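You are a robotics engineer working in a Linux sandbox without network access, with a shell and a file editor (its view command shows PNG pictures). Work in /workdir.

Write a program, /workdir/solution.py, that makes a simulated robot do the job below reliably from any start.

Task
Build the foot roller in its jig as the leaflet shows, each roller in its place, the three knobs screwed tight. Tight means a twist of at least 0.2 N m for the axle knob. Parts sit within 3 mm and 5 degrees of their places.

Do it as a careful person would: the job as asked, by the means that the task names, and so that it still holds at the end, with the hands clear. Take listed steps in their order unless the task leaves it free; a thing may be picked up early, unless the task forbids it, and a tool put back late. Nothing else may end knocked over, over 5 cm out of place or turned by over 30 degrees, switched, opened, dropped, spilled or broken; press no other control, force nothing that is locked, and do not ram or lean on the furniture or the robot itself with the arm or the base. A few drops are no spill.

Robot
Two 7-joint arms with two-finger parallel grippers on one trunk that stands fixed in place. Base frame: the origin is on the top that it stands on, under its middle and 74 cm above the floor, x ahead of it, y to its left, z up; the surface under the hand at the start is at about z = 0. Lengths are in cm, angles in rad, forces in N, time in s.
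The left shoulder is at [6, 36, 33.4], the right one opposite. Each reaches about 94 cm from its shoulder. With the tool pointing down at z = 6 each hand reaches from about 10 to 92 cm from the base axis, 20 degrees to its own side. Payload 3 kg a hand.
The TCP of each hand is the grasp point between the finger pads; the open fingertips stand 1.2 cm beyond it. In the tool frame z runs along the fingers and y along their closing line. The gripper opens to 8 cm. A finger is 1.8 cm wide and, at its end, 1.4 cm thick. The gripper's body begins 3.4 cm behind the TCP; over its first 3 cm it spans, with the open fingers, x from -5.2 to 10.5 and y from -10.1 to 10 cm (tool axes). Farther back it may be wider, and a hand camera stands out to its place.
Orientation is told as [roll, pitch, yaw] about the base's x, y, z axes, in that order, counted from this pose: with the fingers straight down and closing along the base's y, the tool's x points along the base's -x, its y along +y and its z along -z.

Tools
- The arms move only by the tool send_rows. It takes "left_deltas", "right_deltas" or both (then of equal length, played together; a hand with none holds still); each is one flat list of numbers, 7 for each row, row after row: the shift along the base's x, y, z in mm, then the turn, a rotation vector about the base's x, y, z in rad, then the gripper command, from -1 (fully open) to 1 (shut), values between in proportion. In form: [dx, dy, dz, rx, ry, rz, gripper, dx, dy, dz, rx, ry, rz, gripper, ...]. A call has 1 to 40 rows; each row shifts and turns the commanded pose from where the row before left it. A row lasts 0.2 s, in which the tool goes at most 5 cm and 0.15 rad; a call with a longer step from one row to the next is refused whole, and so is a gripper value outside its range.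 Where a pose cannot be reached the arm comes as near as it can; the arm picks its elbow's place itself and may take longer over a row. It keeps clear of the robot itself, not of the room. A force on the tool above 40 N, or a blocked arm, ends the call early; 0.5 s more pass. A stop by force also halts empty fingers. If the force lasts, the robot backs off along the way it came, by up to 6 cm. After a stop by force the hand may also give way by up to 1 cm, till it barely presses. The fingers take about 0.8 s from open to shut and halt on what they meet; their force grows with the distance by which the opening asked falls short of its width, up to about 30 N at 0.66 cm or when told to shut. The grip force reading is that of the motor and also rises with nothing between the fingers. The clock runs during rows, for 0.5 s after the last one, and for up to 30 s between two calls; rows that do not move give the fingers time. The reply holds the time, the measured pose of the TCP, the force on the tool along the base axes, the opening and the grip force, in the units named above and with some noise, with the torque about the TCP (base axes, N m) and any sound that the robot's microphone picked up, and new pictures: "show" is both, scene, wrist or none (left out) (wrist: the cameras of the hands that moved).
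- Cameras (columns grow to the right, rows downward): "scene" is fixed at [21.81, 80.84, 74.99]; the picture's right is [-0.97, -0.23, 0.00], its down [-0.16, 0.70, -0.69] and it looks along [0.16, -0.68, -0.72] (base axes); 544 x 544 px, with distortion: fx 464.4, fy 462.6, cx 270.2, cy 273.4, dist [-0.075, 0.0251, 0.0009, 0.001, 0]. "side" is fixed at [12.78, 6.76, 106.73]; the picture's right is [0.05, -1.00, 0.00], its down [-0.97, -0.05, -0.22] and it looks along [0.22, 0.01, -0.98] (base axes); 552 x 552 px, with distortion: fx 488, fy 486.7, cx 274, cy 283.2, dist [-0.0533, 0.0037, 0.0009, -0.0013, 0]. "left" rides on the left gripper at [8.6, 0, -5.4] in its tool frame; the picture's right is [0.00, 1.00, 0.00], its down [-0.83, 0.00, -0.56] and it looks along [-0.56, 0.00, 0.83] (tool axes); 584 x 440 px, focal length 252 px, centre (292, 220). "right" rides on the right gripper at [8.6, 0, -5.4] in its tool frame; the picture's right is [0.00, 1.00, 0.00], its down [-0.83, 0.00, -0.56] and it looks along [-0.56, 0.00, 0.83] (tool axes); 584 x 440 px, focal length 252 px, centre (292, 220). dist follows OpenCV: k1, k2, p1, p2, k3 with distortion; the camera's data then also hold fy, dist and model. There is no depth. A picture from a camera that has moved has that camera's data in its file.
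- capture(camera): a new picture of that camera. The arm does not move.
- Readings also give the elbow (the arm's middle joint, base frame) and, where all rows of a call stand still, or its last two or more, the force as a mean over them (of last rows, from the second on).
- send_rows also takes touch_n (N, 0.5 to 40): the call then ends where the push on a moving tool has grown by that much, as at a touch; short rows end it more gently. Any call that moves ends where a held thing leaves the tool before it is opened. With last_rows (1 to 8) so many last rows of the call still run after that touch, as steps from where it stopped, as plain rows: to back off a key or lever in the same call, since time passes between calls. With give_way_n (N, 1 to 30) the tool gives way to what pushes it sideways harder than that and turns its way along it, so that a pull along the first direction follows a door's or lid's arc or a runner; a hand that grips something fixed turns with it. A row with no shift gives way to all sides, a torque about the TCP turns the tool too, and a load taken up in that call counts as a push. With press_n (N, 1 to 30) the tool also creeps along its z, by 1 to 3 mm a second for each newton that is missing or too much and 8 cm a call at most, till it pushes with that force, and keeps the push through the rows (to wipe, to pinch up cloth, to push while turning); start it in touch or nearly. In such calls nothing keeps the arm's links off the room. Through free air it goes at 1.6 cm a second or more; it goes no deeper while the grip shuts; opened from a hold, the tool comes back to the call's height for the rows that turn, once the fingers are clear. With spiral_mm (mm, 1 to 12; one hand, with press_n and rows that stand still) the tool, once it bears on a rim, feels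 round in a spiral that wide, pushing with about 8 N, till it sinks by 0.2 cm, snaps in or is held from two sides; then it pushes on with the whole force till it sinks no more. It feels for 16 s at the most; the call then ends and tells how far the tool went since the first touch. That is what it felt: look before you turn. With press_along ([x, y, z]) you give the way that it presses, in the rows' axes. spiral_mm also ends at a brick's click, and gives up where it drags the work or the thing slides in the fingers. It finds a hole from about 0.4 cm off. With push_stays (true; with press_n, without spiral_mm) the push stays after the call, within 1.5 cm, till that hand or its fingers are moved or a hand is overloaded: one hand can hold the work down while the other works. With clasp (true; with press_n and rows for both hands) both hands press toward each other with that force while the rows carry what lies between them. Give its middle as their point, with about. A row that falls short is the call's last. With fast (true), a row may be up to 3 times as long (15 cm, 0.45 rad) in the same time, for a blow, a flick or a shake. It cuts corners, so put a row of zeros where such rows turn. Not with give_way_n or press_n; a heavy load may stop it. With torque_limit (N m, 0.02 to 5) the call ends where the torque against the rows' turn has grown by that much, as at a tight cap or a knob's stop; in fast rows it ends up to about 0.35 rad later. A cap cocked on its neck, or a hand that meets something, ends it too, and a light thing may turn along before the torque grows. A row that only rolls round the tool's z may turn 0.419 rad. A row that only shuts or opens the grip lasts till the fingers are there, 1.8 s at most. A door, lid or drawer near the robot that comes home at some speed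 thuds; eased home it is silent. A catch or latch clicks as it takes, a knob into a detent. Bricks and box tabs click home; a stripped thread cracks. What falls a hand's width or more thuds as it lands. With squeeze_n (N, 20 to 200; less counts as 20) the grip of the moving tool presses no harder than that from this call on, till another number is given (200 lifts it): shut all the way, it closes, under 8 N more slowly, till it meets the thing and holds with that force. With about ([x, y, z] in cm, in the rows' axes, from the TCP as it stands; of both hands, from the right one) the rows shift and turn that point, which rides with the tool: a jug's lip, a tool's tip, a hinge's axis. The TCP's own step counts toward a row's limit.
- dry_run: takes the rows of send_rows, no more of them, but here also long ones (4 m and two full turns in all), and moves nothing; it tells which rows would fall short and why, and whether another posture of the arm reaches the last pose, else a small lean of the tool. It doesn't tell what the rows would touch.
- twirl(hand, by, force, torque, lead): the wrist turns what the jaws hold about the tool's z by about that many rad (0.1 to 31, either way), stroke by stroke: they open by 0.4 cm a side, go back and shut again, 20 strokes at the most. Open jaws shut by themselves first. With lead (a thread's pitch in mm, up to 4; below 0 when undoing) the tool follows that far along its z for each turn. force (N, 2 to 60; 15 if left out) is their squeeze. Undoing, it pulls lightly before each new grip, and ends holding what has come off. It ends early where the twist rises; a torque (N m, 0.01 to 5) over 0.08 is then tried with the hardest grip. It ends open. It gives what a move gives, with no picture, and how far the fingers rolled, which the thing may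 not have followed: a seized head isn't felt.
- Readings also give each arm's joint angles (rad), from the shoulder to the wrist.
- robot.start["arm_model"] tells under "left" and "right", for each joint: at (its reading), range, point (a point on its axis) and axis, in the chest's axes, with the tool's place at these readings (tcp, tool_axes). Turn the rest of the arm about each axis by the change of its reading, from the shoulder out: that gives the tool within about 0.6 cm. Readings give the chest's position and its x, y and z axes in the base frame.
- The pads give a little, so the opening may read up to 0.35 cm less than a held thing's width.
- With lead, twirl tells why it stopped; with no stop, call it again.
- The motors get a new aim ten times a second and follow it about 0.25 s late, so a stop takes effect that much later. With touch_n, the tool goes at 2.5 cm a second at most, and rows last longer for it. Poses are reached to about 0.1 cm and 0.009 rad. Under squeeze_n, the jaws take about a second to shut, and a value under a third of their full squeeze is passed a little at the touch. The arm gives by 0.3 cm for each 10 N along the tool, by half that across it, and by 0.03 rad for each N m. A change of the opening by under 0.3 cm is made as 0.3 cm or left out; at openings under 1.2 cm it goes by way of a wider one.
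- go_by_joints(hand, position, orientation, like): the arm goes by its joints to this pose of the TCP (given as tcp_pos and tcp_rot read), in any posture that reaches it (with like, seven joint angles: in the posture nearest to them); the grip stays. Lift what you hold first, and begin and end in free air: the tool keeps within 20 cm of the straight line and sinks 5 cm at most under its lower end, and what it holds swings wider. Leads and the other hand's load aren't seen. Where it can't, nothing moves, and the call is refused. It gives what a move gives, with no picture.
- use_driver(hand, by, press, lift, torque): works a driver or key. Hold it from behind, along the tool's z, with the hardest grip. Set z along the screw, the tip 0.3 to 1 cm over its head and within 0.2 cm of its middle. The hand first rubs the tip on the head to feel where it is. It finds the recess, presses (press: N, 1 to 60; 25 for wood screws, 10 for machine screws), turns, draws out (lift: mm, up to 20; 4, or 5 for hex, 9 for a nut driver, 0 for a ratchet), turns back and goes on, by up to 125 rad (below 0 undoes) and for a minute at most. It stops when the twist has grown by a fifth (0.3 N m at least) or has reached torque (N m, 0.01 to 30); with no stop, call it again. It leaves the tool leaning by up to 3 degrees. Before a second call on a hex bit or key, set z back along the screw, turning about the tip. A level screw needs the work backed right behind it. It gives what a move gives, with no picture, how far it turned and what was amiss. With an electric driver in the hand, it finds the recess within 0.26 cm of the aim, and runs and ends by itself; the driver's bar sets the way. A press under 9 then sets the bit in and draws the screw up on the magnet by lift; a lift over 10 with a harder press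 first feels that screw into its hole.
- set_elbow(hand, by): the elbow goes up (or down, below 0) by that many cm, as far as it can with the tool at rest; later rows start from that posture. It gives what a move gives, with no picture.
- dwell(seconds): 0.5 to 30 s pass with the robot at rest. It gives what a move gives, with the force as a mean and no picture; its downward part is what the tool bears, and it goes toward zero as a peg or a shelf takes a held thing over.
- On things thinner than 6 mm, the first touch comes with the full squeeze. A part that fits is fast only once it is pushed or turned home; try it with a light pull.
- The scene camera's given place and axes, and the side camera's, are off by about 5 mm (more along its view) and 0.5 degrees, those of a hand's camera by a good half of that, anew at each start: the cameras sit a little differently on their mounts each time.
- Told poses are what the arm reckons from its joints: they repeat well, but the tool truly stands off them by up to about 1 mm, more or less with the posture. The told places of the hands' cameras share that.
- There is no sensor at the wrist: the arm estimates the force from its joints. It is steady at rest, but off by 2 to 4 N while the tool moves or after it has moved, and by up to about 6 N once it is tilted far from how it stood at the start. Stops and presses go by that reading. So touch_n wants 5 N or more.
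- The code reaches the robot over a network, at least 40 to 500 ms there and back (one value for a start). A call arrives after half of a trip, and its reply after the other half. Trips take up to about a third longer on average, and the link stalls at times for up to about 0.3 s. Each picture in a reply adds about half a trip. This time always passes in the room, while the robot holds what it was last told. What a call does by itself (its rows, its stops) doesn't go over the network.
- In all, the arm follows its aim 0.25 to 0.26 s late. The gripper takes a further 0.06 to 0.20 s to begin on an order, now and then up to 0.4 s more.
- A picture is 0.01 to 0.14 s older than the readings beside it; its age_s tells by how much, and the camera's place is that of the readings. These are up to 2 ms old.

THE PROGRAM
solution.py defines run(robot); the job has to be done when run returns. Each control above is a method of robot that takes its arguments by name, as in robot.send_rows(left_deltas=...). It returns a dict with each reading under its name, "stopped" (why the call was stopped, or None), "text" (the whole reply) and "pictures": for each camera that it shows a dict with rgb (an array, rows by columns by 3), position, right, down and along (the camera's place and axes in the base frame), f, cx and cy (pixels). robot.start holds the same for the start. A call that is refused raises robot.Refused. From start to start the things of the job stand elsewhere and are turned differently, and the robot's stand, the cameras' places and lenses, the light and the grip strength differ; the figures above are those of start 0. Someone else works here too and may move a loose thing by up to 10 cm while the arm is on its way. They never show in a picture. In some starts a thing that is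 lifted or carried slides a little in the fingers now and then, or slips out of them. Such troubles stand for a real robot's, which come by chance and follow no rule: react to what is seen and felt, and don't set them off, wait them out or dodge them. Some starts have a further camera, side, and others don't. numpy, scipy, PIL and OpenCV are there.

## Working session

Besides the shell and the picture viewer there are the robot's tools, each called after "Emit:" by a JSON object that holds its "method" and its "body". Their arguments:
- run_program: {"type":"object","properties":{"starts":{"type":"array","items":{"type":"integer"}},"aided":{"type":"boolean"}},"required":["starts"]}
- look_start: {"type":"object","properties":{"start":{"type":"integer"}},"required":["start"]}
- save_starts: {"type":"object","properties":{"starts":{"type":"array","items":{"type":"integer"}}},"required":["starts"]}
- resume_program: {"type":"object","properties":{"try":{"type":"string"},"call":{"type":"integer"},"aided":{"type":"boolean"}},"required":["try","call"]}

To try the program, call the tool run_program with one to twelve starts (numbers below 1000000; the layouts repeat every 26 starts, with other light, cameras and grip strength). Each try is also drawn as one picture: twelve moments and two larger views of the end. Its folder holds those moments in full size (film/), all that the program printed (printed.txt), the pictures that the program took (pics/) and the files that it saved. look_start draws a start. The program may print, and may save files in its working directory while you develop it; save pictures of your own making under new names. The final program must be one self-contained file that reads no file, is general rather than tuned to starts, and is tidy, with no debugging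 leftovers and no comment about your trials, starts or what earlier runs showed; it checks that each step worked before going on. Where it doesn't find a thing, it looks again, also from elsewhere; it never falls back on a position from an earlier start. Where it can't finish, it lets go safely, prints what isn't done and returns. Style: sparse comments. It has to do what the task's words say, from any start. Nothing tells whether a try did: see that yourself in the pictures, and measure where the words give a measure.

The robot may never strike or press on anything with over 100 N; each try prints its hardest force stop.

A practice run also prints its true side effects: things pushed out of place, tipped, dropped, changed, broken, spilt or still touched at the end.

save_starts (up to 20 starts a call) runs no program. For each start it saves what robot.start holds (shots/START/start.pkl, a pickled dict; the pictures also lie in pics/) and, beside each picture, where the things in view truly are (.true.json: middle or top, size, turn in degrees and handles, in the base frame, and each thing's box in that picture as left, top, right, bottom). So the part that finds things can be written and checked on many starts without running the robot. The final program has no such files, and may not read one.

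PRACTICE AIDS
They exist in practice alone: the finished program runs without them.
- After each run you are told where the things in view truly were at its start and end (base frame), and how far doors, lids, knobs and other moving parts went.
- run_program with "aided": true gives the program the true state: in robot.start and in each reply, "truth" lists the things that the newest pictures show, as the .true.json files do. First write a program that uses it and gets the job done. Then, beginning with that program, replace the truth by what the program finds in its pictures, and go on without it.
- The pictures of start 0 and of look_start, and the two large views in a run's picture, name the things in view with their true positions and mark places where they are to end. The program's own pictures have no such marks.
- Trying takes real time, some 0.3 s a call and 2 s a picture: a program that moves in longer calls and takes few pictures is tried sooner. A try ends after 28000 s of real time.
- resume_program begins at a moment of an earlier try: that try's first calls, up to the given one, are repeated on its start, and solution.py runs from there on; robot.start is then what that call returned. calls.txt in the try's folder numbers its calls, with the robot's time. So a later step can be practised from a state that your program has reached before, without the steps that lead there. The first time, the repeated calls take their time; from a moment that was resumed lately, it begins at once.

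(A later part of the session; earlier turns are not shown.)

Emit:
{"method": "run_program", "body": {"starts": [1012,1013,1014,1015,1016,1017,1018,1019,1020,1021,1022,1023]}}

```text
start 1012: the program ran to its end; ended at 1021 s after 397 calls; force stops 0; side effects: none; picture: runs/036_start1012/film.png
truly, at the start (base frame, cm): axle board middle [22.1, 35.8, 7.5], turned 62.0 degrees; side board middle [47.1, 24.7, 0.8], turned 98.0 degrees; fluted roller middle [12.8, -4.7, 1.8], turned 102.0 degrees; studded roller middle [45.9, 7.0, 1.8], turned 84.0 degrees; fluted roller middle [16.6, -14.1, 1.8], turned 3.0 degrees; studded roller middle [24.3, 20.9, 1.8], turned 114.0 degrees; ridged roller middle [31.5, -17.2, 1.8], turned 134.0 degrees; studded roller middle [38.5, -10.9, 1.8], turned 84.0 degrees; fluted roller middle [38.6, -29.3, 1.8], turned -111.0 degrees; studded roller middle [46.3, -2.5, 1.8], turned -100.0 degrees; fluted roller middle [39.9, -19.9, 1.8], turned -84.0 degrees; axle knob middle [23.8, 12.9, 0.9], turned -29.0 degrees; axle knob middle [17.1, 8.9, 0.9], turned 139.0 degrees; axle knob middle [26.2, -2.5, 0.9], turned -87.0 degrees; foot roller leaflet middle [66.0, 6.4, 13.3], turned -91.0 degrees
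truly, at the end (base frame, cm): axle board middle [37.5, 11.0, 8.3], turned 90.0 degrees; side board middle [37.5, 11.0, 14.1], turned 89.0 degrees; studded roller middle [37.4, 11.0, 11.4], turned 175.0 degrees; fluted roller middle [37.4, 5.2, 11.4], turned -87.0 degrees; studded roller middle [37.4, 5.2, 7.8], turned 11.0 degrees; ridged roller middle [37.4, 11.0, 7.8], turned 105.0 degrees; studded roller middle [37.5, 16.8, 7.8], turned 40.0 degrees; fluted roller middle [37.4, 5.1, 4.2], turned -98.0 degrees; studded roller middle [37.4, 11.0, 4.2], turned -175.0 degrees; fluted roller middle [37.5, 16.8, 4.2], turned -114.0 degrees; axle knob middle [37.5, 5.2, 15.8], turned -166.0 degrees; axle knob middle [37.5, 16.8, 15.8], turned 26.0 degrees; axle knob middle [37.5, 11.0, 15.8], turned -164.0 degrees
Trying again: the fluted part slipped out of the fingers.
The foot roller is built and its three knobs are tight.

start 1013: the program ran to its end; ended at 1105 s after 441 calls; force stops 0; side effects: none; picture: runs/036_start1013/film.png
truly, at the start (base frame, cm): axle board middle [26.9, 36.5, 7.5], turned -162.0 degrees; side board middle [46.0, 34.5, 0.8], turned 97.0 degrees; fluted roller middle [33.3, -8.3, 1.8], turned 42.0 degrees; studded roller middle [10.9, 4.8, 1.8], turned 114.0 degrees; fluted roller middle [25.4, -28.6, 1.8], turned -178.0 degrees; studded roller middle [55.7, -22.3, 1.8], turned -63.0 degrees; ridged roller middle [21.0, -16.4, 1.8], turned 35.0 degrees; studded roller middle [34.0, -32.5, 1.8], turned 15.0 degrees; fluted roller middle [20.5, -7.0, 1.8], turned -2.0 degrees; studded roller middle [46.6, -4.1, 1.8], turned -149.0 degrees; fluted roller middle [42.7, -16.3, 1.8], turned -99.0 degrees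; axle knob middle [24.5, 20.9, 0.9], turned 16.0 degrees; axle knob middle [39.7, -9.7, 0.9], turned 91.0 degrees; axle knob middle [27.5, 6.8, 0.9], turned -42.0 degrees; foot roller leaflet middle [64.8, 14.0, 13.3], turned -90.0 degrees
truly, at the end (base frame, cm): axle board middle [37.5, 11.0, 8.3], turned -90.0 degrees; side board middle [37.5, 11.1, 14.1], turned -90.0 degrees; fluted roller middle [37.6, 16.8, 4.2], turned -4.0 degrees; studded roller middle [37.5, 11.0, 11.4], turned -157.0 degrees; fluted roller middle [37.5, 16.8, 11.4], turned -103.0 degrees; studded roller middle [37.5, 5.2, 7.8], turned -77.0 degrees; ridged roller middle [37.5, 11.0, 7.8], turned -41.0 degrees; studded roller middle [37.5, 16.8, 7.8], turned -73.0 degrees; fluted roller middle [37.5, 5.3, 11.4], turned -49.0 degrees; studded roller middle [37.5, 11.0, 4.2], turned 150.0 degrees; fluted roller middle [37.5, 5.3, 4.2], turned -99.0 degrees; axle knob middle [37.5, 11.0, 15.8], turned -28.0 degrees; axle knob middle [37.5, 5.2, 15.8], turned 14.0 degrees; axle knob middle [37.5, 16.8, 15.8], turned -137.0 degrees; foot roller leaflet middle [64.8, 14.0, 13.3], turned -90.0 degrees
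Trying again: the studded part slipped out of the fingers.
The foot roller is built and its three knobs are tight.

start 1014: the program ran to its end; ended at 1137 s after 482 calls; force stops 0; side effects: none; picture: runs/036_start1014/film.png
truly, at the start (base frame, cm): axle board middle [33.8, 34.6, 7.5], turned -173.0 degrees; side board middle [34.3, 48.4, 0.8], turned 15.0 degrees; fluted roller middle [24.9, -8.1, 1.8], turned 139.0 degrees; studded roller middle [36.5, -26.4, 1.8], turned 96.0 degrees; fluted roller middle [19.8, -28.3, 1.8], turned 54.0 degrees; studded roller middle [37.7, -4.0, 1.8], turned 166.0 degrees; ridged roller middle [46.9, 1.3, 1.8], turned -2.0 degrees; studded roller middle [24.3, 6.3, 1.8], turned 34.0 degrees; fluted roller middle [11.4, 15.0, 1.8], turned 180.0 degrees; studded roller middle [48.5, 8.2, 1.8], turned 161.0 degrees; fluted roller middle [11.5, -14.3, 1.8], turned 163.0 degrees; axle knob middle [15.6, 0.1, 0.9], turned -144.0 degrees; axle knob middle [21.0, 16.6, 0.9], turned -109.0 degrees; axle knob middle [35.9, 2.2, 0.9], turned 163.0 degrees; foot roller leaflet middle [65.6, 17.6, 13.3], turned -93.0 degrees
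truly, at the end (base frame, cm): axle board middle [37.5, 16.0, 8.3], turned -90.0 degrees; side board middle [37.5, 15.9, 14.1], turned 89.0 degrees; fluted roller middle [37.4, 10.2, 4.2], turned 18.0 degrees; studded roller middle [37.6, 21.9, 7.8], turned 65.0 degrees; fluted roller middle [37.5, 21.7, 11.4], turned -75.0 degrees; studded roller middle [37.4, 10.3, 7.8], turned 148.0 degrees; ridged roller middle [37.5, 16.1, 7.8], turned -33.0 degrees; studded roller middle [37.5, 16.0, 4.2], turned -56.0 degrees; fluted roller middle [37.6, 21.8, 4.2], turned 165.0 degrees; studded roller middle [37.5, 16.0, 11.4], turned 41.0 degrees; fluted roller middle [37.4, 10.2, 11.4], turned -176.0 degrees; axle knob middle [37.6, 21.8, 15.8], turned -73.0 degrees; axle knob middle [37.5, 10.2, 15.8], turned -129.0 degrees; axle knob middle [37.5, 16.0, 15.8], turned -73.0 degrees
Trying again: the studded part slipped out of the fingers.
The foot roller is built and its three knobs are tight.

start 1015: the program ran to its end; ended at 1118 s after 423 calls; force stops 0; side effects: none; picture: runs/036_start1015/film.png
truly, at the start (base frame, cm): axle board middle [17.9, 15.1, 7.5], turned -59.0 degrees; side board middle [49.8, 25.0, 0.8], turned 105.0 degrees; fluted roller middle [46.3, -13.5, 1.8], turned -7.0 degrees; studded roller middle [23.8, -36.7, 1.8], turned 169.0 degrees; fluted roller middle [29.2, -48.9, 1.8], turned -49.0 degrees; studded roller middle [56.3, -41.2, 1.8], turned -49.0 degrees; ridged roller middle [25.6, -10.1, 1.8], turned -12.0 degrees; studded roller middle [31.9, -22.9, 1.8], turned 45.0 degrees; fluted roller middle [13.5, -20.3, 1.8], turned 72.0 degrees; studded roller middle [47.1, 2.8, 1.8], turned 177.0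 degrees; fluted roller middle [48.6, -47.1, 1.8], turned -143.0 degrees; axle knob middle [13.4, -4.0, 0.9], turned -179.0 degrees; axle knob middle [21.3, -1.1, 0.9], turned 137.0 degrees; axle knob middle [39.0, 11.3, 0.9], turned -114.0 degrees; foot roller leaflet middle [64.9, -9.1, 13.3], turned -95.0 degrees
truly, at the end (base frame, cm): axle board middle [37.5, -4.0, 8.3], turned -90.0 degrees; side board middle [37.5, -4.0, 14.1], turned 90.0 degrees; fluted roller middle [37.6, -9.8, 4.2], turned 52.0 degrees; studded roller middle [37.6, -3.9, 11.4], turned -88.0 degrees; fluted roller middle [37.5, 1.9, 11.4], turned 57.0 degrees; studded roller middle [37.6, -9.8, 7.8], turned -75.0 degrees; ridged roller middle [37.6, -4.0, 7.8], turned 58.0 degrees; studded roller middle [37.4, 1.8, 7.8], turned -42.0 degrees; fluted roller middle [37.6, -9.8, 11.4], turned 102.0 degrees; studded roller middle [37.6, -4.0, 4.2], turned -64.0 degrees; fluted roller middle [37.5, 1.8, 4.2], turned 142.0 degrees; axle knob middle [37.5, -4.0, 15.8], turned -113.0 degrees; axle knob middle [37.6, -9.8, 15.8], turned -109.0 degrees; axle knob middle [37.5, 1.8, 15.8], turned -122.0 degrees
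The foot roller is built and its three knobs are tight.

start 1016: the program ran to its end; ended at 1100 s after 473 calls; force stops 1, the hardest at 40 N; side effects: none; picture: runs/036_start1016/film.png
truly, at the start (base frame, cm): axle board middle [23.3, 18.2, 7.5], turned -150.0 degrees; side board middle [41.4, 31.8, 0.8], turned -10.0 degrees; fluted roller middle [33.9, -14.0, 1.8], turned 118.0 degrees; studded roller middle [16.2, -13.3, 1.8], turned 83.0 degrees; fluted roller middle [22.9, -32.8, 1.8], turned 57.0 degrees; studded roller middle [49.8, 12.6, 1.8], turned 129.0 degrees; ridged roller middle [25.8, -9.3, 1.8], turned -120.0 degrees; studded roller middle [47.6, -1.5, 1.8], turned 174.0 degrees; fluted roller middle [32.2, -23.1, 1.8], turned -53.0 degrees; studded roller middle [27.7, 0.3, 1.8], turned -114.0 degrees; fluted roller middle [47.4, -27.3, 1.8], turned -157.0 degrees; axle knob middle [18.0, 5.7, 0.9], turned 63.0 degrees; axle knob middle [50.7, -15.7, 0.9], turned -124.0 degrees; axle knob middle [5.0, -19.0, 0.9], turned -121.0 degrees; foot roller leaflet middle [65.6, 17.3, 13.3], turned -90.0 degrees
truly, at the end (base frame, cm): axle board middle [37.5, 6.0, 8.3], turned -90.0 degrees; side board middle [37.5, 6.0, 14.1], turned -90.0 degrees; fluted roller middle [37.5, 0.2, 4.2], turned 103.0 degrees; studded roller middle [37.5, 6.0, 11.4], turned -7.0 degrees; fluted roller middle [37.5, 11.8, 11.4], turned 132.0 degrees; studded roller middle [37.5, 6.0, 4.2], turned 8.0 degrees; ridged roller middle [37.5, 6.0, 7.8], turned -1.0 degrees; studded roller middle [37.5, 11.8, 7.8], turned 115.0 degrees; fluted roller middle [37.5, 11.7, 4.2], turned -83.0 degrees; studded roller middle [37.4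, 0.2, 7.8], turned 156.0 degrees; fluted roller middle [37.4, 0.2, 11.4], turned 128.0 degrees; axle knob middle [37.5, 6.0, 15.8], turned 114.0 degrees; axle knob middle [37.5, 0.2, 15.8], turned 68.0 degrees; axle knob middle [37.5, 11.8, 15.8], turned -25.0 degrees
Trying again: the side board part slipped out of the fingers.
Trying again: the side board part slipped out of the fingers.
Trying again: the side board part slipped out of the fingers.
The foot roller is built and its three knobs are tight.

start 1017: the program ran to its end; ended at 1179 s after 522 calls; force stops 0; side effects: none; picture: runs/036_start1017/film.png
truly, at the start (base frame, cm): axle board middle [16.2, 6.3, 7.5], turned 166.0 degrees; side board middle [38.0, 5.8, 0.8], turned 150.0 degrees; fluted roller middle [19.7, -46.0, 1.8], turned 53.0 degrees; studded roller middle [22.6, -18.2, 1.8], turned -3.0 degrees; fluted roller middle [11.8, -51.8, 1.8], turned -24.0 degrees; studded roller middle [41.4, -41.5, 1.8], turned 104.0 degrees; ridged roller middle [52.3, -50.0, 1.8], turned 62.0 degrees; studded roller middle [32.3, -44.5, 1.8], turned -94.0 degrees; fluted roller middle [22.7, -32.5, 1.8], turned -115.0 degrees; studded roller middle [40.9, -30.4, 1.8], turned 63.0 degrees; fluted roller middle [39.2, -51.0, 1.8], turned 163.0 degrees; axle knob middle [26.7, -24.4, 0.9], turned 145.0 degrees; axle knob middle [48.3, -18.3, 0.9], turned -100.0 degrees; axle knob middle [25.7, -10.6, 0.9], turned 3.0 degrees; foot roller leaflet middle [64.9, -22.1, 13.3], turned -86.0 degrees
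truly, at the end (base frame, cm): axle board middle [37.5, -14.0, 8.3], turned -90.0 degrees; side board middle [37.5, -13.9, 14.1], turned -90.0 degrees; fluted roller middle [37.5, -8.2, 11.4], turned -31.0 degrees; studded roller middle [37.5, -19.9, 7.8], turned 106.0 degrees; fluted roller middle [37.5, -19.8, 11.4], turned -9.0 degrees; studded roller middle [37.5, -14.0, 4.2], turned -90.0 degrees; ridged roller middle [37.5, -14.0, 7.8], turned 69.0 degrees; studded roller middle [37.5, -14.0, 11.4], turned -76.0 degrees; fluted roller middle [37.5, -8.1, 4.2], turned 3.0 degrees; studded roller middle [37.6, -8.2, 7.8], turned -163.0 degrees; fluted roller middle [37.5, -19.9, 4.2], turned -86.0 degrees; axle knob middle [37.5, -14.0, 15.8], turned 52.0 degrees; axle knob middle [37.5, -8.2, 15.8], turned -49.0 degrees; axle knob middle [37.5, -19.8, 15.8], turned 67.0 degrees
Trying again: the studded part slipped out of the fingers.
Trying again: the studded part slipped out of the fingers.
The foot roller is built and its three knobs are tight.

start 1018: the program ran to its end; ended at 1012 s after 412 calls; force stops 0; side effects: none; picture: runs/036_start1018/film.png
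truly, at the start (base frame, cm): axle board middle [25.5, 55.3, 7.5], turned -79.0 degrees; side board middle [38.8, 41.5, 0.8], turned 68.0 degrees; fluted roller middle [49.1, 10.5, 1.8], turned -22.0 degrees; studded roller middle [10.0, 11.1, 1.8], turned -101.0 degrees; fluted roller middle [55.3, -16.5, 1.8], turned 40.0 degrees; studded roller middle [44.3, -1.1, 1.8], turned -86.0 degrees; ridged roller middle [14.3, -4.9, 1.8], turned 137.0 degrees; studded roller middle [26.0, -13.0, 1.8], turned 76.0 degrees; fluted roller middle [38.0, -2.0, 1.8], turned -1.0 degrees; studded roller middle [39.6, -11.8, 1.8], turned -36.0 degrees; fluted roller middle [7.0, -17.8, 1.8], turned -97.0 degrees; axle knob middle [49.1, 26.4, 0.9], turned 91.0 degrees; axle knob middle [31.4, 1.0, 0.9], turned 97.0 degrees; axle knob middle [27.1, 10.0, 0.9], turned 149.0 degrees; foot roller leaflet middle [66.1, 15.0, 13.3], turned -89.0 degrees
truly, at the end (base frame, cm): axle board middle [37.5, 16.0, 8.3], turned -90.0 degrees; side board middle [37.6, 16.0, 14.1], turned -90.0 degrees; fluted roller middle [37.5, 10.3, 4.2], turned 22.0 degrees; studded roller middle [37.4, 16.1, 11.4], turned 108.0 degrees; fluted roller middle [37.4, 10.2, 11.4], turned 24.0 degrees; studded roller middle [37.4, 10.3, 7.8], turned 3.0 degrees; ridged roller middle [37.5, 16.0, 7.8], turned 69.0 degrees; studded roller middle [37.5, 16.1, 4.2], turned -15.0 degrees; fluted roller middle [37.6, 21.8, 4.2], turned -45.0 degrees; studded roller middle [37.5, 21.9, 7.8], turned -142.0 degrees; fluted roller middle [37.5, 21.9, 11.4], turned 83.0 degrees; axle knob middle [37.5, 21.8, 15.8], turned -53.0 degrees; axle knob middle [37.5, 16.0, 15.8], turned -62.0 degrees; axle knob middle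 [37.5, 10.3, 15.8], turned 61.0 degrees
The foot roller is built and its three knobs are tight.

start 1019: the program ran to its end; ended at 1321 s after 466 calls; force stops 0; side effects: none; picture: runs/036_start1019/film.png
truly, at the start (base frame, cm): axle board middle [14.3, 17.6, 7.5], turned 128.0 degrees; side board middle [36.3, 34.6, 0.8], turned 88.0 degrees; fluted roller middle [18.9, -0.8, 1.8], turned 44.0 degrees; studded roller middle [27.1, 16.0, 1.8], turned 150.0 degrees; fluted roller middle [48.9, -3.5, 1.8], turned -69.0 degrees; studded roller middle [27.0, 7.7, 1.8], turned 165.0 degrees; ridged roller middle [50.1, -22.1, 1.8], turned -162.0 degrees; studded roller middle [9.2, -9.7, 1.8], turned 174.0 degrees; fluted roller middle [36.4, -28.3, 1.8], turned 176.0 degrees; studded roller middle [9.0, -19.4, 1.8], turned -40.0 degrees; fluted roller middle [48.4, -12.2, 1.8], turned -78.0 degrees; axle knob middle [50.0, 12.5, 0.9], turned 62.0 degrees; axle knob middle [29.8, -5.2, 0.9], turned 163.0 degrees; axle knob middle [21.4, -8.9, 0.9], turned 155.0 degrees; foot roller leaflet middle [63.8, 4.4, 13.3], turned -89.0 degrees
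truly, at the end (base frame, cm): axle board middle [37.5, 6.0, 8.3], turned 90.0 degrees; side board middle [37.5, 6.1, 14.1], turned 90.0 degrees; fluted roller middle [37.5, 0.2, 11.4], turned -45.0 degrees; studded roller middle [37.6, 6.1, 4.2], turned 119.0 degrees; fluted roller middle [37.5, 11.9, 11.4], turned -174.0 degrees; studded roller middle [37.5, 0.2, 7.8], turned 88.0 degrees; ridged roller middle [37.5, 6.1, 7.8], turned 121.0 degrees; studded roller middle [37.5, 6.1, 11.4], turned -96.0 degrees; fluted roller middle [37.5, 11.8, 4.2], turned -139.0 degrees; studded roller middle [37.5, 11.8, 7.8], turned -26.0 degrees; fluted roller middle [37.5, 0.3, 4.2], turned -139.0 degrees; axle knob middle [37.5, 0.2, 15.8], turned -29.0 degrees; axle knob middle [37.5, 11.8, 15.8], turned 61.0 degrees; axle knob middle [37.5, 6.0, 15.8], turned -123.0 degrees
The foot roller is built and its three knobs are tight.

start 1020: the program ran to its end; ended at 1063 s after 436 calls; force stops 0; side effects: none; picture: runs/036_start1020/film.png
truly, at the start (base frame, cm): axle board middle [10.3, 23.7, 7.5], turned 15.0 degrees; side board middle [32.8, 34.5, 0.8], turned -113.0 degrees; fluted roller middle [48.0, -43.1, 1.8], turned -136.0 degrees; studded roller middle [43.4, -30.5, 1.8], turned 33.0 degrees; fluted roller middle [41.6, -15.4, 1.8], turned -130.0 degrees; studded roller middle [30.4, 17.7, 1.8], turned -39.0 degrees; ridged roller middle [53.3, -18.6, 1.8], turned 142.0 degrees; studded roller middle [24.0, -33.6, 1.8], turned 43.0 degrees; fluted roller middle [34.6, -34.7, 1.8], turned -54.0 degrees; studded roller middle [29.5, -14.4, 1.8], turned 114.0 degrees; fluted roller middle [45.3, -5.5, 1.8], turned -154.0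 degrees; axle knob middle [43.4, 19.4, 0.9], turned -19.0 degrees; axle knob middle [22.5, -16.1, 0.9], turned 81.0 degrees; axle knob middle [33.8, -20.7, 0.9], turned 106.0 degrees; foot roller leaflet middle [61.4, 10.2, 13.3], turned -93.0 degrees
truly, at the end (base frame, cm): axle board middle [37.5, 1.0, 8.3], turned -90.0 degrees; side board middle [37.6, 1.0, 14.1], turned -90.0 degrees; fluted roller middle [37.4, -4.8, 11.4], turned -121.0 degrees; studded roller middle [37.4, -4.8, 7.8], turned 142.0 degrees; fluted roller middle [37.5, 6.8, 4.2], turned -11.0 degrees; studded roller middle [37.5, 6.8, 7.8], turned -171.0 degrees; ridged roller middle [37.6, 1.0, 7.8], turned 153.0 degrees; studded roller middle [37.5, 1.0, 11.4], turned 118.0 degrees; fluted roller middle [37.5, 6.8, 11.4], turned 126.0 degrees; studded roller middle [37.5, 1.0, 4.2], turned -142.0 degrees; fluted roller middle [37.5, -4.8, 4.2], turned -95.0 degrees; axle knob middle [37.5, 1.0, 15.8], turned -160.0 degrees; axle knob middle [37.5, 6.8, 15.8], turned -125.0 degrees; axle knob middle [37.5, -4.8, 15.8], turned -138.0 degrees
Trying again: the studded part slipped out of the fingers.
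Trying again: the studded part slipped out of the fingers.
The foot roller is built and its three knobs are tight.

start 1021: the program ran to its end; ended at 1093 s after 389 calls; force stops 0; side effects: none; picture: runs/036_start1021/film.png
truly, at the start (base frame, cm): axle board middle [25.4, 38.7, 7.5], turned -69.0 degrees; side board middle [41.7, 39.3, 0.8], turned 64.0 degrees; fluted roller middle [47.4, 7.1, 1.8], turned -125.0 degrees; studded roller middle [26.3, 3.5, 1.8], turned -20.0 degrees; fluted roller middle [37.4, -20.9, 1.8], turned 105.0 degrees; studded roller middle [26.3, 14.6, 1.8], turned 5.0 degrees; ridged roller middle [51.9, -30.0, 1.8], turned 95.0 degrees; studded roller middle [49.4, -12.3, 1.8], turned -41.0 degrees; fluted roller middle [15.8, -19.8, 1.8], turned -110.0 degrees; studded roller middle [14.2, -8.7, 1.8], turned -20.0 degrees; fluted roller middle [42.5, -0.8, 1.8], turned -161.0 degrees; axle knob middle [19.8, 9.6, 0.9], turned -148.0 degrees; axle knob middle [19.7, 20.1, 0.9], turned 5.0 degrees; axle knob middle [27.4, 22.2, 0.9], turned 6.0 degrees; foot roller leaflet middle [63.5, 20.8, 13.3], turned -88.0 degrees
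truly, at the end (base frame, cm): axle board middle [37.5, 16.0, 8.3], turned -90.0 degrees; side board middle [37.5, 16.0, 14.1], turned -90.0 degrees; fluted roller middle [37.5, 21.8, 4.2], turned -65.0 degrees; studded roller middle [37.6, 10.1, 7.8], turned -110.0 degrees; fluted roller middle [37.6, 10.2, 11.4], turned 90.0 degrees; studded roller middle [37.5, 21.8, 7.8], turned 67.0 degrees; ridged roller middle [37.5, 16.0, 7.8], turned 83.0 degrees; studded roller middle [37.5, 15.9, 4.2], turned -116.0 degrees; fluted roller middle [37.5, 21.8, 11.4], turned -80.0 degrees; studded roller middle [37.5, 16.0, 11.4], turned -109.0 degrees; fluted roller middle [37.6, 10.2, 4.2], turned -162.0 degrees; axle knob middle [37.5, 16.0, 15.8], turned 87.0 degrees; axle knob middle [37.6, 10.2, 15.8], turned -62.0 degrees; axle knob middle [37.5, 21.8, 15.8], turned 88.0 degrees
Trying again: the right arm can't go on.
The foot roller is built and its three knobs are tight.

start 1022: the program ran to its end; ended at 1140 s after 458 calls; force stops 0; side effects: none; picture: runs/036_start1022/film.png
truly, at the start (base frame, cm): axle board middle [4.3, -14.8, 7.5], turned -102.0 degrees; side board middle [29.1, 8.9, 0.8], turned 141.0 degrees; fluted roller middle [57.6, -32.0, 1.8], turned 50.0 degrees; studded roller middle [18.3, -9.2, 1.8], turned -64.0 degrees; fluted roller middle [52.0, -43.8, 1.8], turned 141.0 degrees; studded roller middle [46.1, -25.6, 1.8], turned 121.0 degrees; ridged roller middle [64.8, -38.0, 1.8], turned -126.0 degrees; studded roller middle [54.4, -20.8, 1.8], turned 74.0 degrees; fluted roller middle [44.1, -54.7, 1.8], turned -65.0 degrees; studded roller middle [47.7, -8.7, 1.8], turned -168.0 degrees; fluted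 roller middle [29.0, -42.8, 1.8], turned -142.0 degrees; axle knob middle [13.8, 8.7, 0.9], turned -11.0 degrees; axle knob middle [24.2, -17.3, 0.9], turned -27.0 degrees; axle knob middle [35.5, -26.8, 0.9], turned 90.0 degrees; foot roller leaflet middle [59.3, 3.9, 13.3], turned -45.0 degrees
truly, at the end (base frame, cm): axle board middle [36.5, -11.7, 8.3], turned 135.0 degrees; side board middle [36.4, -11.7, 14.1], turned 134.0 degrees; fluted roller middle [40.5, -15.7, 4.2], turned 125.0 degrees; studded roller middle [32.4, -7.5, 7.8], turned -66.0 degrees; fluted roller middle [32.4, -7.6, 4.2], turned 142.0 degrees; studded roller middle [40.5, -15.8, 7.8], turned 88.0 degrees; ridged roller middle [36.4, -11.7, 7.8], turned -156.0 degrees; studded roller middle [36.5, -11.7, 4.2], turned 14.0 degrees; fluted roller middle [40.5, -15.8, 11.4], turned -65.0 degrees; studded roller middle [36.4, -11.7, 11.4], turned 131.0 degrees; fluted roller middle [32.4, -7.5, 11.4], turned -158.0 degrees; axle knob middle [32.4, -7.6, 15.8], turned 29.0 degrees; axle knob middle [36.5, -11.7, 15.8], turned -92.0 degrees; axle knob middle [40.5, -15.8, 15.8], turned 14.0 degrees
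The foot roller is built and its three knobs are tight.

start 1023: the program ran to its end; ended at 965 s after 605 calls; force stops 2, the hardest at 160 N; side effects: none; picture: runs/036_start1023/film.png
truly, at the start (base frame, cm): axle board middle [18.0, 6.2, 7.5], turned 5.0 degrees; side board middle [44.8, -0.2, 0.8], turned 134.0 degrees; fluted roller middle [38.7, -60.3, 1.8], turned -98.0 degrees; studded roller middle [24.9, -18.9, 1.8], turned -129.0 degrees; fluted roller middle [25.3, -64.6, 1.8], turned -96.0 degrees; studded roller middle [53.3, -58.5, 1.8], turned 70.0 degrees; ridged roller middle [25.1, -42.5, 1.8], turned 131.0 degrees; studded roller middle [48.1, -48.0, 1.8], turned 149.0 degrees; fluted roller middle [2.5, -49.7, 1.8], turned 74.0 degrees; studded roller middle [49.8, -25.7, 1.8], turned -56.0 degrees; fluted roller middle [39.0, -42.3, 1.8], turned -120.0 degrees; axle knob middle [18.5, -46.4, 0.9], turned -157.0 degrees; axle knob middle [26.2, -50.6, 0.9], turned -163.0 degrees; axle knob middle [36.6, -51.5, 0.9], turned -173.0 degrees; foot roller leaflet middle [65.5, -30.9, 13.3], turned -87.0 degrees
truly, at the end (base frame, cm): axle board middle [24.5, -1.3, 7.5], turned -2.0 degrees; side board middle [44.8, -0.2, 0.8], turned 134.0 degrees; fluted roller middle [21.4, -21.7, 2.2], turned -148.0 degrees; studded roller middle [29.9, -25.0, 2.1], turned 110.0 degrees; fluted roller middle [35.8, -32.0, 3.4], turned -134.0 degrees; studded roller middle [36.6, -23.1, 3.0], turned -61.0 degrees; ridged roller middle [25.1, -42.5, 1.8], turned 131.0 degrees; studded roller middle [53.5, -14.4, 2.1], turned -177.0 degrees; fluted roller middle [37.4, -18.2, 2.6], turned 153.0 degrees; studded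 roller middle [53.1, -21.5, 2.2], turned -83.0 degrees; fluted roller middle [30.4, -1.5, 3.4], turned -4.0 degrees; axle knob middle [18.5, -46.4, 0.9], turned -157.0 degrees; axle knob middle [26.2, -50.6, 0.9], turned -163.0 degrees; axle knob middle [36.6, -51.5, 0.9], turned -173.0 degrees; foot roller leaflet middle [65.5, -30.9, 13.3], turned -87.0 degrees
Trying again: the fluted part has shifted in the fingers.
Trying again: the fluted part slipped out of the fingers.
Trying again: the fluted part slipped out of the fingers.
Trying again: the fluted part slipped out of the fingers.
Trying again: the studded part slipped out of the fingers.
Trying again: the studded part slipped out of the fingers.
Trying again: the studded part slipped out of the fingers.
Trying again: the studded part slipped out of the fingers.
Trying again: the studded part slipped out of the fingers.
Trying again: the studded part slipped out of the fingers.
Stopped: the studded part slipped out of the fingers. Not fitted: studded, ridged, studded, fluted, studded, fluted, side board, knob, knob, knob
```

View /workdir/runs/036_start1023/film.png

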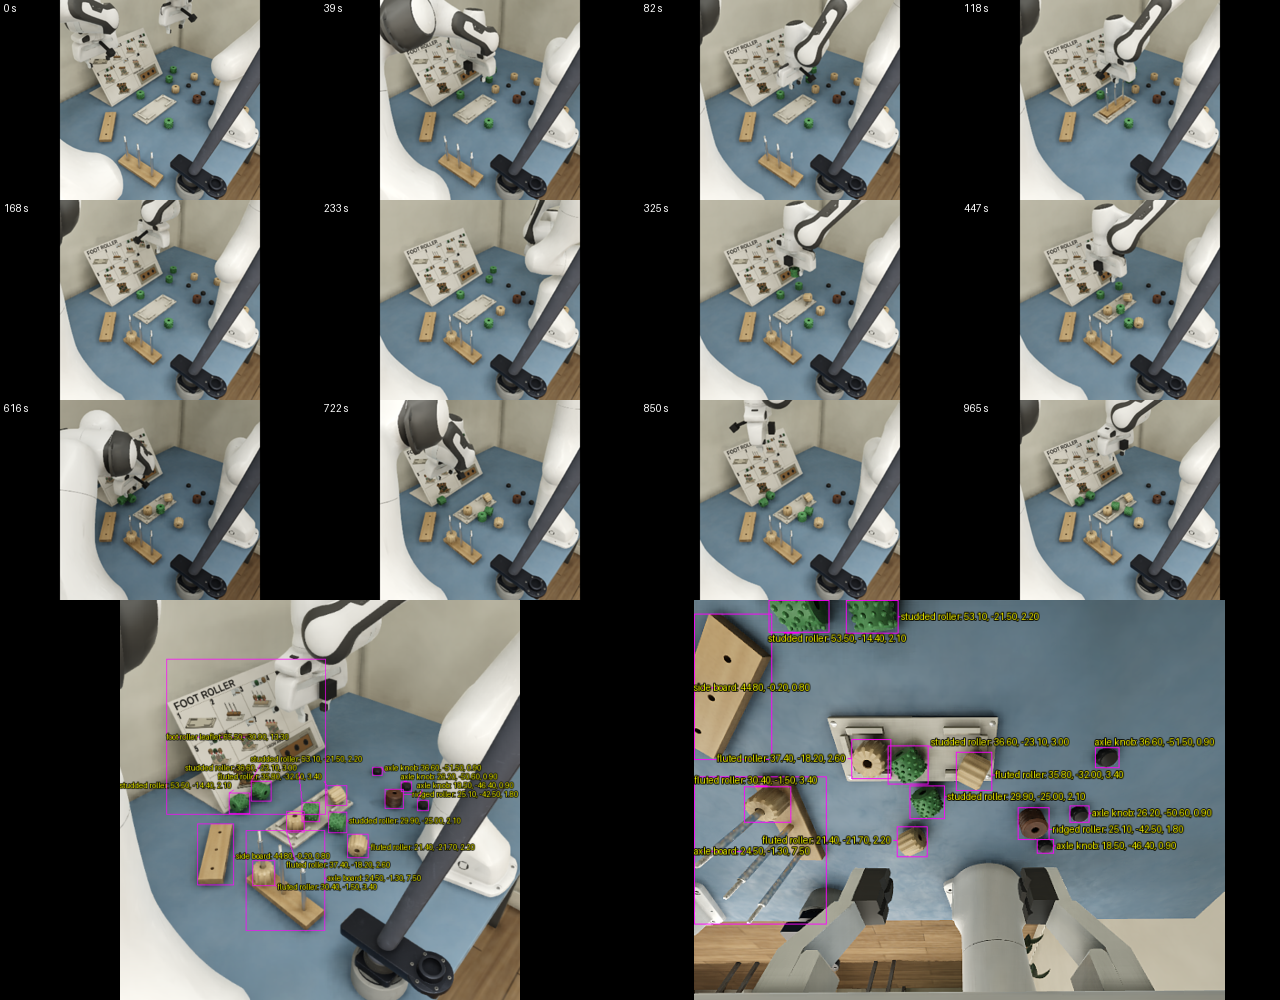

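```bash
cd /workdir && ls runs/036_start1023 && ls runs/036_start1023/pics | wc -l && head -c 14000 runs/036_start1023/calls.txt
```

```text
calls.txt
film
film.png
pics
printed.txt
solution.py
276
1 1.8 s send_rows
2 2.6 s send_rows
3 5.4 s go_by_joints
4 6.8 s go_by_joints
5 10.4 s go_by_joints
6 10.5 s capture
7 13.3 s go_by_joints
8 14.9 s go_by_joints
9 15.1 s capture
10 20.1 s go_by_joints
11 20.2 s capture
12 23.6 s go_by_joints
13 25.9 s go_by_joints
14 26.0 s capture
15 29.2 s go_by_joints
16 30.9 s go_by_joints
17 35.2 s go_by_joints
18 39.5 s go_by_joints
19 39.6 s capture
20 42.4 s go_by_joints
21 42.5 s capture
22 43.9 s go_by_joints
23 44.0 s capture
24 47.0 s go_by_joints
25 47.2 s capture
26 48.4 s go_by_joints
27 48.6 s capture
28 51.6 s go_by_joints
29 51.7 s capture
30 56.0 s go_by_joints
31 57.7 s go_by_joints
32 59.2 s go_by_joints
33 59.3 s capture
34 62.4 s go_by_joints
35 62.5 s capture
36 64.2 s go_by_joints
37 64.3 s capture
38 68.4 s go_by_joints
39 72.4 s go_by_joints
40 72.5 s capture
41 74.0 s go_by_joints
42 74.2 s capture
43 77.2 s go_by_joints
44 77.3 s capture
45 82.3 s send_rows
46 84.7 s go_by_joints
47 86.3 s go_by_joints
48 86.4 s dry_run
49 86.5 s capture
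50 87.9 s send_rows
51 88.0 s capture
52 89.0 s send_rows
53 91.3 s send_rows
54 92.6 s send_rows
55 93.6 s send_rows
56 94.8 s send_rows
57 97.4 s go_by_joints
58 99.1 s go_by_joints
59 99.2 s dry_run
60 99.3 s capture
61 100.5 s send_rows
62 103.6 s send_rows
63 104.9 s send_rows
64 106.2 s send_rows
65 107.4 s send_rows
66 110.3 s go_by_joints
67 110.4 s capture
68 111.7 s send_rows
69 114.7 s go_by_joints
70 114.8 s dry_run
71 115.8 s send_rows
72 118.4 s send_rows
73 119.8 s send_rows
74 120.7 s send_rows
75 121.9 s send_rows
76 123.5 s send_rows
77 124.8 s send_rows
78 126.5 s go_by_joints
79 126.6 s dry_run
80 126.8 s capture
81 129.0 s send_rows
82 129.1 s capture
83 130.0 s send_rows
84 132.3 s send_rows
85 134.0 s send_rows
86 134.9 s send_rows
87 136.7 s send_rows
88 138.0 s go_by_joints
89 138.1 s dry_run
90 139.0 s send_rows
91 142.2 s send_rows
92 143.9 s send_rows
93 145.1 s send_rows
94 147.5 s go_by_joints
95 149.3 s go_by_joints
96 149.5 s dry_run
97 151.1 s send_rows
98 152.2 s send_rows
99 153.2 s send_rows
100 154.4 s send_rows
101 155.7 s send_rows
102 157.1 s send_rows
103 158.5 s send_rows
104 159.4 s go_by_joints
105 159.5 s dry_run
106 159.6 s capture
107 161.6 s send_rows
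108 161.8 s capture
109 163.3 s send_rows
110 163.4 s capture
111 165.0 s send_rows
112 167.9 s go_by_joints
113 169.9 s go_by_joints
114 170.0 s dry_run
115 170.1 s capture
116 172.2 s send_rows
117 172.3 s capture
118 173.3 s send_rows
119 175.5 s send_rows
120 177.3 s send_rows
121 178.1 s send_rows
122 180.0 s send_rows
123 181.8 s go_by_joints
124 181.9 s dry_run
125 182.8 s send_rows
126 186.0 s send_rows
127 187.1 s send_rows
128 188.5 s send_rows
129 191.4 s go_by_joints
130 191.6 s capture
131 194.6 s go_by_joints
132 197.6 s go_by_joints
133 197.8 s capture
134 199.8 s go_by_joints
135 199.9 s capture
136 202.7 s go_by_joints
137 202.8 s capture
138 206.2 s go_by_joints
139 206.3 s capture
140 210.3 s go_by_joints
141 212.6 s go_by_joints
142 212.7 s capture
143 215.6 s go_by_joints
144 215.7 s capture
145 219.6 s go_by_joints
146 219.8 s capture
147 221.6 s send_rows
148 223.5 s go_by_joints
149 223.6 s dry_run
150 223.7 s capture
151 225.9 s send_rows
152 226.0 s capture
153 227.1 s send_rows
154 229.4 s send_rows
155 231.1 s send_rows
156 232.0 s send_rows
157 233.2 s send_rows
158 234.9 s send_rows
159 236.1 s send_rows
160 237.4 s send_rows
161 239.5 s go_by_joints
162 239.6 s capture
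163 242.1 s go_by_joints
164 242.3 s capture
165 246.0 s go_by_joints
166 246.1 s capture
167 249.8 s go_by_joints
168 250.0 s capture
169 253.8 s go_by_joints
170 256.4 s go_by_joints
171 256.5 s capture
172 260.4 s go_by_joints
173 262.6 s go_by_joints
174 262.7 s capture
175 264.7 s send_rows
176 268.4 s go_by_joints
177 271.3 s go_by_joints
178 271.4 s dry_run
179 271.5 s capture
180 273.7 s send_rows
181 273.8 s capture
182 274.7 s send_rows
183 277.0 s send_rows
184 278.7 s send_rows
185 279.6 s send_rows
186 281.4 s send_rows
187 284.4 s go_by_joints
188 284.5 s dry_run
189 285.4 s send_rows
190 288.6 s send_rows
191 289.8 s send_rows
192 291.2 s send_rows
193 294.2 s go_by_joints
194 294.3 s capture
195 297.4 s go_by_joints
196 300.4 s go_by_joints
197 300.6 s capture
198 302.1 s send_rows
199 303.7 s go_by_joints
200 303.9 s dry_run
201 304.0 s capture
202 306.0 s send_rows
203 306.1 s capture
204 307.9 s send_rows
205 308.0 s capture
206 309.8 s send_rows
207 311.2 s go_by_joints
208 311.3 s dry_run
209 311.5 s capture
210 313.5 s send_rows
211 313.6 s capture
212 314.6 s send_rows
213 316.8 s send_rows
214 318.4 s send_rows
215 319.2 s send_rows
216 321.1 s send_rows
217 324.8 s go_by_joints
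218 324.9 s dry_run
219 325.8 s send_rows
220 329.0 s send_rows
221 330.0 s send_rows
222 331.3 s send_rows
223 334.3 s go_by_joints
224 334.4 s capture
225 337.5 s go_by_joints
226 340.6 s go_by_joints
227 340.7 s capture
228 342.3 s send_rows
229 345.1 s go_by_joints
230 346.6 s go_by_joints
231 348.3 s go_by_joints
232 348.4 s dry_run
233 348.5 s capture
234 350.6 s send_rows
235 350.7 s capture
236 351.6 s send_rows
237 353.9 s send_rows
238 355.6 s send_rows
239 356.5 s send_rows
240 358.3 s send_rows
241 359.1 s go_by_joints
242 360.7 s send_rows
243 362.1 s send_rows
244 364.8 s go_by_joints
245 367.6 s go_by_joints
246 369.9 s go_by_joints
247 370.0 s capture
248 373.1 s go_by_joints
249 373.2 s capture
250 376.5 s go_by_joints
251 378.9 s go_by_joints
252 379.1 s capture
253 381.7 s go_by_joints
254 381.8 s capture
255 385.5 s go_by_joints
256 385.7 s capture
257 388.2 s go_by_joints
258 388.4 s capture
259 392.9 s send_rows
260 396.6 s go_by_joints
261 396.8 s dry_run
262 396.9 s capture
263 399.9 s send_rows
264 400.1 s capture
265 401.0 s send_rows
266 403.3 s send_rows
267 405.0 s send_rows
268 405.9 s send_rows
269 408.5 s send_rows
270 411.0 s go_by_joints
271 411.2 s dry_run
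272 414.4 s send_rows
273 415.8 s send_rows
274 417.7 s send_rows
275 419.0 s send_rows
276 420.8 s send_rows
277 423.4 s send_rows
278 424.6 s send_rows
279 426.8 s go_by_joints
280 426.9 s dry_run
281 427.0 s capture
282 429.2 s send_rows
283 429.4 s capture
284 430.3 s send_rows
285 432.6 s send_rows
286 434.1 s send_rows
287 434.9 s send_rows
288 436.8 s send_rows
289 440.1 s go_by_joints
290 440.3 s dry_run
291 441.1 s send_rows
292 444.6 s send_rows
293 445.6 s send_rows
294 447.1 s send_rows
295 450.1 s go_by_joints
296 450.3 s capture
297 453.1 s send_rows
298 455.0 s go_by_joints
299 455.2 s dry_run
300 455.3 s capture
301 457.2 s send_rows
302 457.4 s capture
303 458.3 s send_rows
304 460.6 s send_rows
305 462.4 s send_rows
306 463.2 s send_rows
307 465.0 s send_rows
308 468.1 s go_by_joints
309 468.3 s dry_run
310 469.1 s send_rows
311 472.4 s send_rows
312 473.4 s send_rows
313 474.9 s send_rows
314 477.8 s go_by_joints
315 477.9 s capture
316 481.0 s go_by_joints
317 484.0 s go_by_joints
318 484.1 s capture
319 486.3 s go_by_joints
320 486.4 s capture
321 488.2 s go_by_joints
322 488.4 s capture
323 491.5 s go_by_joints
324 491.6 s capture
325 495.0 s go_by_joints
326 495.1 s capture
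327 498.0 s go_by_joints
328 498.2 s capture
329 501.7 s go_by_joints
330 501.8 s capture
331 504.4 s send_rows
332 506.3 s go_by_joints
333 507.8 s go_by_joints
334 508.0 s dry_run
335 508.1 s capture
336 510.1 s send_rows
337 510.2 s capture
338 511.2 s send_rows
339 513.4 s send_rows
340 515.0 s send_rows
341 515.8 s send_rows
342 517.7 s send_rows
343 521.5 s go_by_joints
344 521.6 s dry_run
345 522.5 s send_rows
346 525.9 s send_rows
347 526.9 s send_rows
348 528.4 s send_rows
349 530.5 s go_by_joints
350 533.5 s go_by_joints
351 533.7 s capture
352 536.9 s go_by_joints
353 539.9 s go_by_joints
354 540.0 s capture
355 542.8 s go_by_joints
356 544.9 s go_by_joints
357 545.1 s capture
358 546.9 s send_rows
359 549.9 s go_by_joints
360 552.3 s go_by_joints
361 552.4 s dry_run
362 552.6 s capture
363 554.6 s send_rows
364 554.8 s capture
365 555.7 s send_rows
366 558.0 s send_rows
367 559.5 s send_rows
368 560.4 s send_rows
369 562.4 s send_rows
370 564.4 s go_by_joints
371 564.5 s dry_run
372 565.4 s send_rows
373 568.8 s send_rows
374 569.9 s send_rows
375 571.3 s send_rows
376 574.3 s go_by_joints
377 574.5 s capture
378 577.6 s go_by_joints
379 580.6 s go_by_joints
380 580.7 s capture
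381 583.1 s go_by_joints
382 584.9 s go_by_joints
383 585.0 s capture
384 587.7 s go_by_joints
385 587.9 s capture
386 591.2 s go_by_joints
387 594.0 s go_by_joints
388 594.2 s capture
389 597.1 s go_by_joints
390 597.2 s capture
391 600.9 s go_by_joints
392 601.0 s capture
393 603.6 s go_by_joints
394 603.8 s capture
395 605.9 s send_rows
396 609.0 s go_by_joints
397 611.6 s go_by_joints
398 613.1 s go_by_joints
399 613.2 s dry_run
400 613.4 s capture
401 615.3 s send_rows
402 615.5 s capture
403 616.4 s send_rows
404 618.7 s send_rows
405 620.4 s send_rows
406 621.3 s send_rows
407 623.1 s send_rows
408 626.3 s go_by_joints
409 629.8 s go_by_joints
410 630.0 s dry_run
411 632.4 s send_rows
412 633.8 s send_rows
413 635.5 s send_rows
414 636.7 s send_rows
415 638.0 s send_rows
416 640.8 s send_rows
417 641.8 s send_rows
418 644.1 s go_by_joints
419 644.3 s dry_run
420 644.4 s capture
421 645.9 s send_rows
422 647.3 s go_by_joints
423 647.4 s dry_run
424 647.5 s capture
425 649.6 s send_rows
426 649.7 s capture
427 650.7 s send_rows
428 652.9 s send_rows
429 654.7 s send_rows
430 655.5 s send_rows
431 657.4 s send_rows
432 660.0 s go_by_joints
433 660.1 s dry_run
434 661.0 s send_rows
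435 664.2 s send_rows
436 665.3 s send_rows
437 666.7 s send_rows
438 669.8 s go_by_joints
439 669.9 s capture
440 673.0 s go_by_joints
441 676.0 s go_by_joints
442 676.1 s capture
443 679.7 s go_by_joints
444 682.0 s go_by_joints
445 682.1 s capture
446 684.7 s go_by_joints
447 684.9 s capture
448 687.8 s send_rows
449 691.1 s go_by_joints
450 693.3 s go_by_joints
451 693.5 s dry_run
452 693.6 s capture
453 695.5 s send_rows
454 695.6 s capture
455 697.4 s send_rows
456 697.5 s capture
457 701.5 s go_by_joints
458 704.4 s go_by_joints
459 704.5 s capture
460 708.4 s go_by_joints
461 708.5 s capture
462 711.7 s send_rows
463 715.0 s go_by_joints
464 717.7 s go_by_joints
465 717.8 s dry_run
466 717.9 s capture
467 720.6 s send_rows
468 720.7 s capture
469 722.5 s send_rows
470 722.6 s capture
471 726.3 s go_by_joints
472 726.5 s capture
473 729.3 s go_by_joints
474 729.4 s capture
475 733.0 s go_by_joints
476 735.3 s go_by_joints
477 737.5 s go_by_joints
478 737.7 s capture
479 741.9 s go_by_joints
480 742.0 s capture
481 746.2 s send_rows
482 765.3 s go_by_joints
483 767.9 s go_by_joints
484 770.0 s go_by_joints
485 770.1 s dry_run
486 770.2 s capture
487 773.2 s send_rows
488 773.4 s capture
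489 774.3 s send_rows
490 776.6 s send_rows
491 778.3 s send_rows
492 779.2 s send_rows
493 781.8 s send_rows
494 796.9 s go_by_joints
495 798.7 s go_by_joints
496 800.5 s go_by_joints
497 803.4 s go_by_joints
498 803.5 s dry_run
499 806.3 s send_rows
500 807.8 s send_rows
501 809.4 s send_rows
502 810.6 s send_rows
503 811.6 s send_rows
504 813.9 s send_rows
505 814.9 s send_rows
506 817.6 s go_by_joints
507 817.7 s dry_run
508 817.9 s capture
509 820.0 s send_rows
510 820.2 s capture
511 821.1 s send_rows
512 823.4 s send_rows
513 825.1 s send_rows
514 826.0 s send_rows
515 827.8 s send_rows
516 829.8 s go_by_joints
517 830.0 s dry_run
518 830.8 s send_rows
519 834.1 s send_rows
520 835.1 s send_rows
521 836.4 s send_rows
522 839.3 s go_by_joints
523 839.5 s capture
524 842.5 s go_by_joints
525 845.5 s go_by_joints
526 845.7 s capture
527 848.0 s go_by_joints
528 848.2 s capture
529 850.2 s send_rows
530 853.0 s go_by_joints
531 855.3 s go_by_joints
532 855.4 s dry_run
533 855.5 s capture
534 857.5 s send_rows
535 857.6 s capture
536 859.3 s send_rows
537 859.5 s capture
538 861.9 s send_rows
539 864.3 s go_by_joints
540 868.3 s go_by_joints
541 868.6 s dry_run
542 868.7 s capture
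543 870.9 s send_rows
544 871.1 s capture
545 872.0 s send_rows
546 874.3 s send_rows
547 876.0 s send_rows
548 877.0 s send_rows
549 879.0 s send_rows
550 881.5 s go_by_joints
551 884.7 s go_by_joints
552 884.8 s dry_run
553 886.7 s send_rows
554 888.1 s send_rows
555 890.0 s send_rows
556 891.2 s send_rows
557 892.2 s send_rows
558 895.0 s send_rows
559 896.1 s send_rows
560 897.6 s go_by_joints
561 897.8 s dry_run
562 897.9 s capture
563 900.0 s send_rows
564 900.2 s capture
565 901.1 s send_rows
566 903.4 s send_rows
567 905.1 s send_rows
568 905.9 s send_rows
569 907.8 s send_rows
570 909.6 s go_by_joints
571 909.7 s dry_run
572 910.5 s send_rows
573 913.8 s send_rows
574 915.0 s send_rows
575 916.4 s send_rows
576 919.4 s go_by_joints
577 919.7 s capture
578 922.8 s go_by_joints
579 925.8 s go_by_joints
580 925.9 s capture
581 928.1 s go_by_joints
582 928.3 s capture
583 929.9 s send_rows
584 933.8 s go_by_joints
585 937.6 s go_by_joints
586 937.7 s dry_run
587 937.9 s capture
588 939.9 s send_rows
589 940.1 s capture
590 941.0 s send_rows
591 943.2 s send_rows
592 945.0 s send_rows
593 945.8 s send_rows
594 947.7 s send_rows
595 949.4 s go_by_joints
596 949.5 s dry_run
597 950.4 s send_rows
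598 953.6 s send_rows
599 954.7 s send_rows
600 955.9 s send_rows
601 958.8 s go_by_joints
602 959.0 s capture
603 962.1 s go_by_joints
604 965.0 s go_by_joints
605 965.2 s capture
```

```bash
cd /workdir && ls runs/036_start1023/film; ls runs/036_start1023/pics | head -70; cat runs/036_start1023/printed.txt | head -30
```

```text
00_0s.png
01_39s.png
02_82s.png
03_118s.png
04_168s.png
05_233s.png
06_325s.png
07_447s.png
08_616s.png
09_722s.png
10_850s.png
11_965s.png
000_left.json
000_left.png
000_right.json
000_right.png
000_scene.json
000_scene.png
000_side.json
000_side.png
008_right.json
008_right.png
011_right.json
011_right.png
014_right.json
014_right.png
018_right.json
018_right.png
025_left.json
025_left.png
027_left.json
027_left.png
029_left.json
029_left.png
032_left.json
032_left.png
034_left.json
034_left.png
036_left.json
036_left.png
041_right.json
041_right.png
044_right.json
044_right.png
046_right.json
046_right.png
050_right.json
050_right.png
053_right.json
053_right.png
055_right.json
055_right.png
061_right.json
061_right.png
064_right.json
064_right.png
075_right.json
075_right.png
083_right.json
083_right.png
099_right.json
099_right.png
101_right.json
101_right.png
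129_right.json
129_right.png
131_right.json
131_right.png
133_right.json
133_right.png
139_right.json
139_right.png
141_right.json
141_right.png
156_right.json
156_right.png
160_right.json
160_right.png
162_right.json
162_right.png
164_right.json
164_right.png
Trying again: the fluted part has shifted in the fingers.
Trying again: the fluted part slipped out of the fingers.
Trying again: the fluted part slipped out of the fingers.
Trying again: the fluted part slipped out of the fingers.
Trying again: the studded part slipped out of the fingers.
Trying again: the studded part slipped out of the fingers.
Trying again: the studded part slipped out of the fingers.
Trying again: the studded part slipped out of the fingers.
Trying again: the studded part slipped out of the fingers.
Trying again: the studded part slipped out of the fingers.
Stopped: the studded part slipped out of the fingers. Not fitted: studded, ridged, studded, fluted, studded, fluted, side board, knob, knob, knob
```

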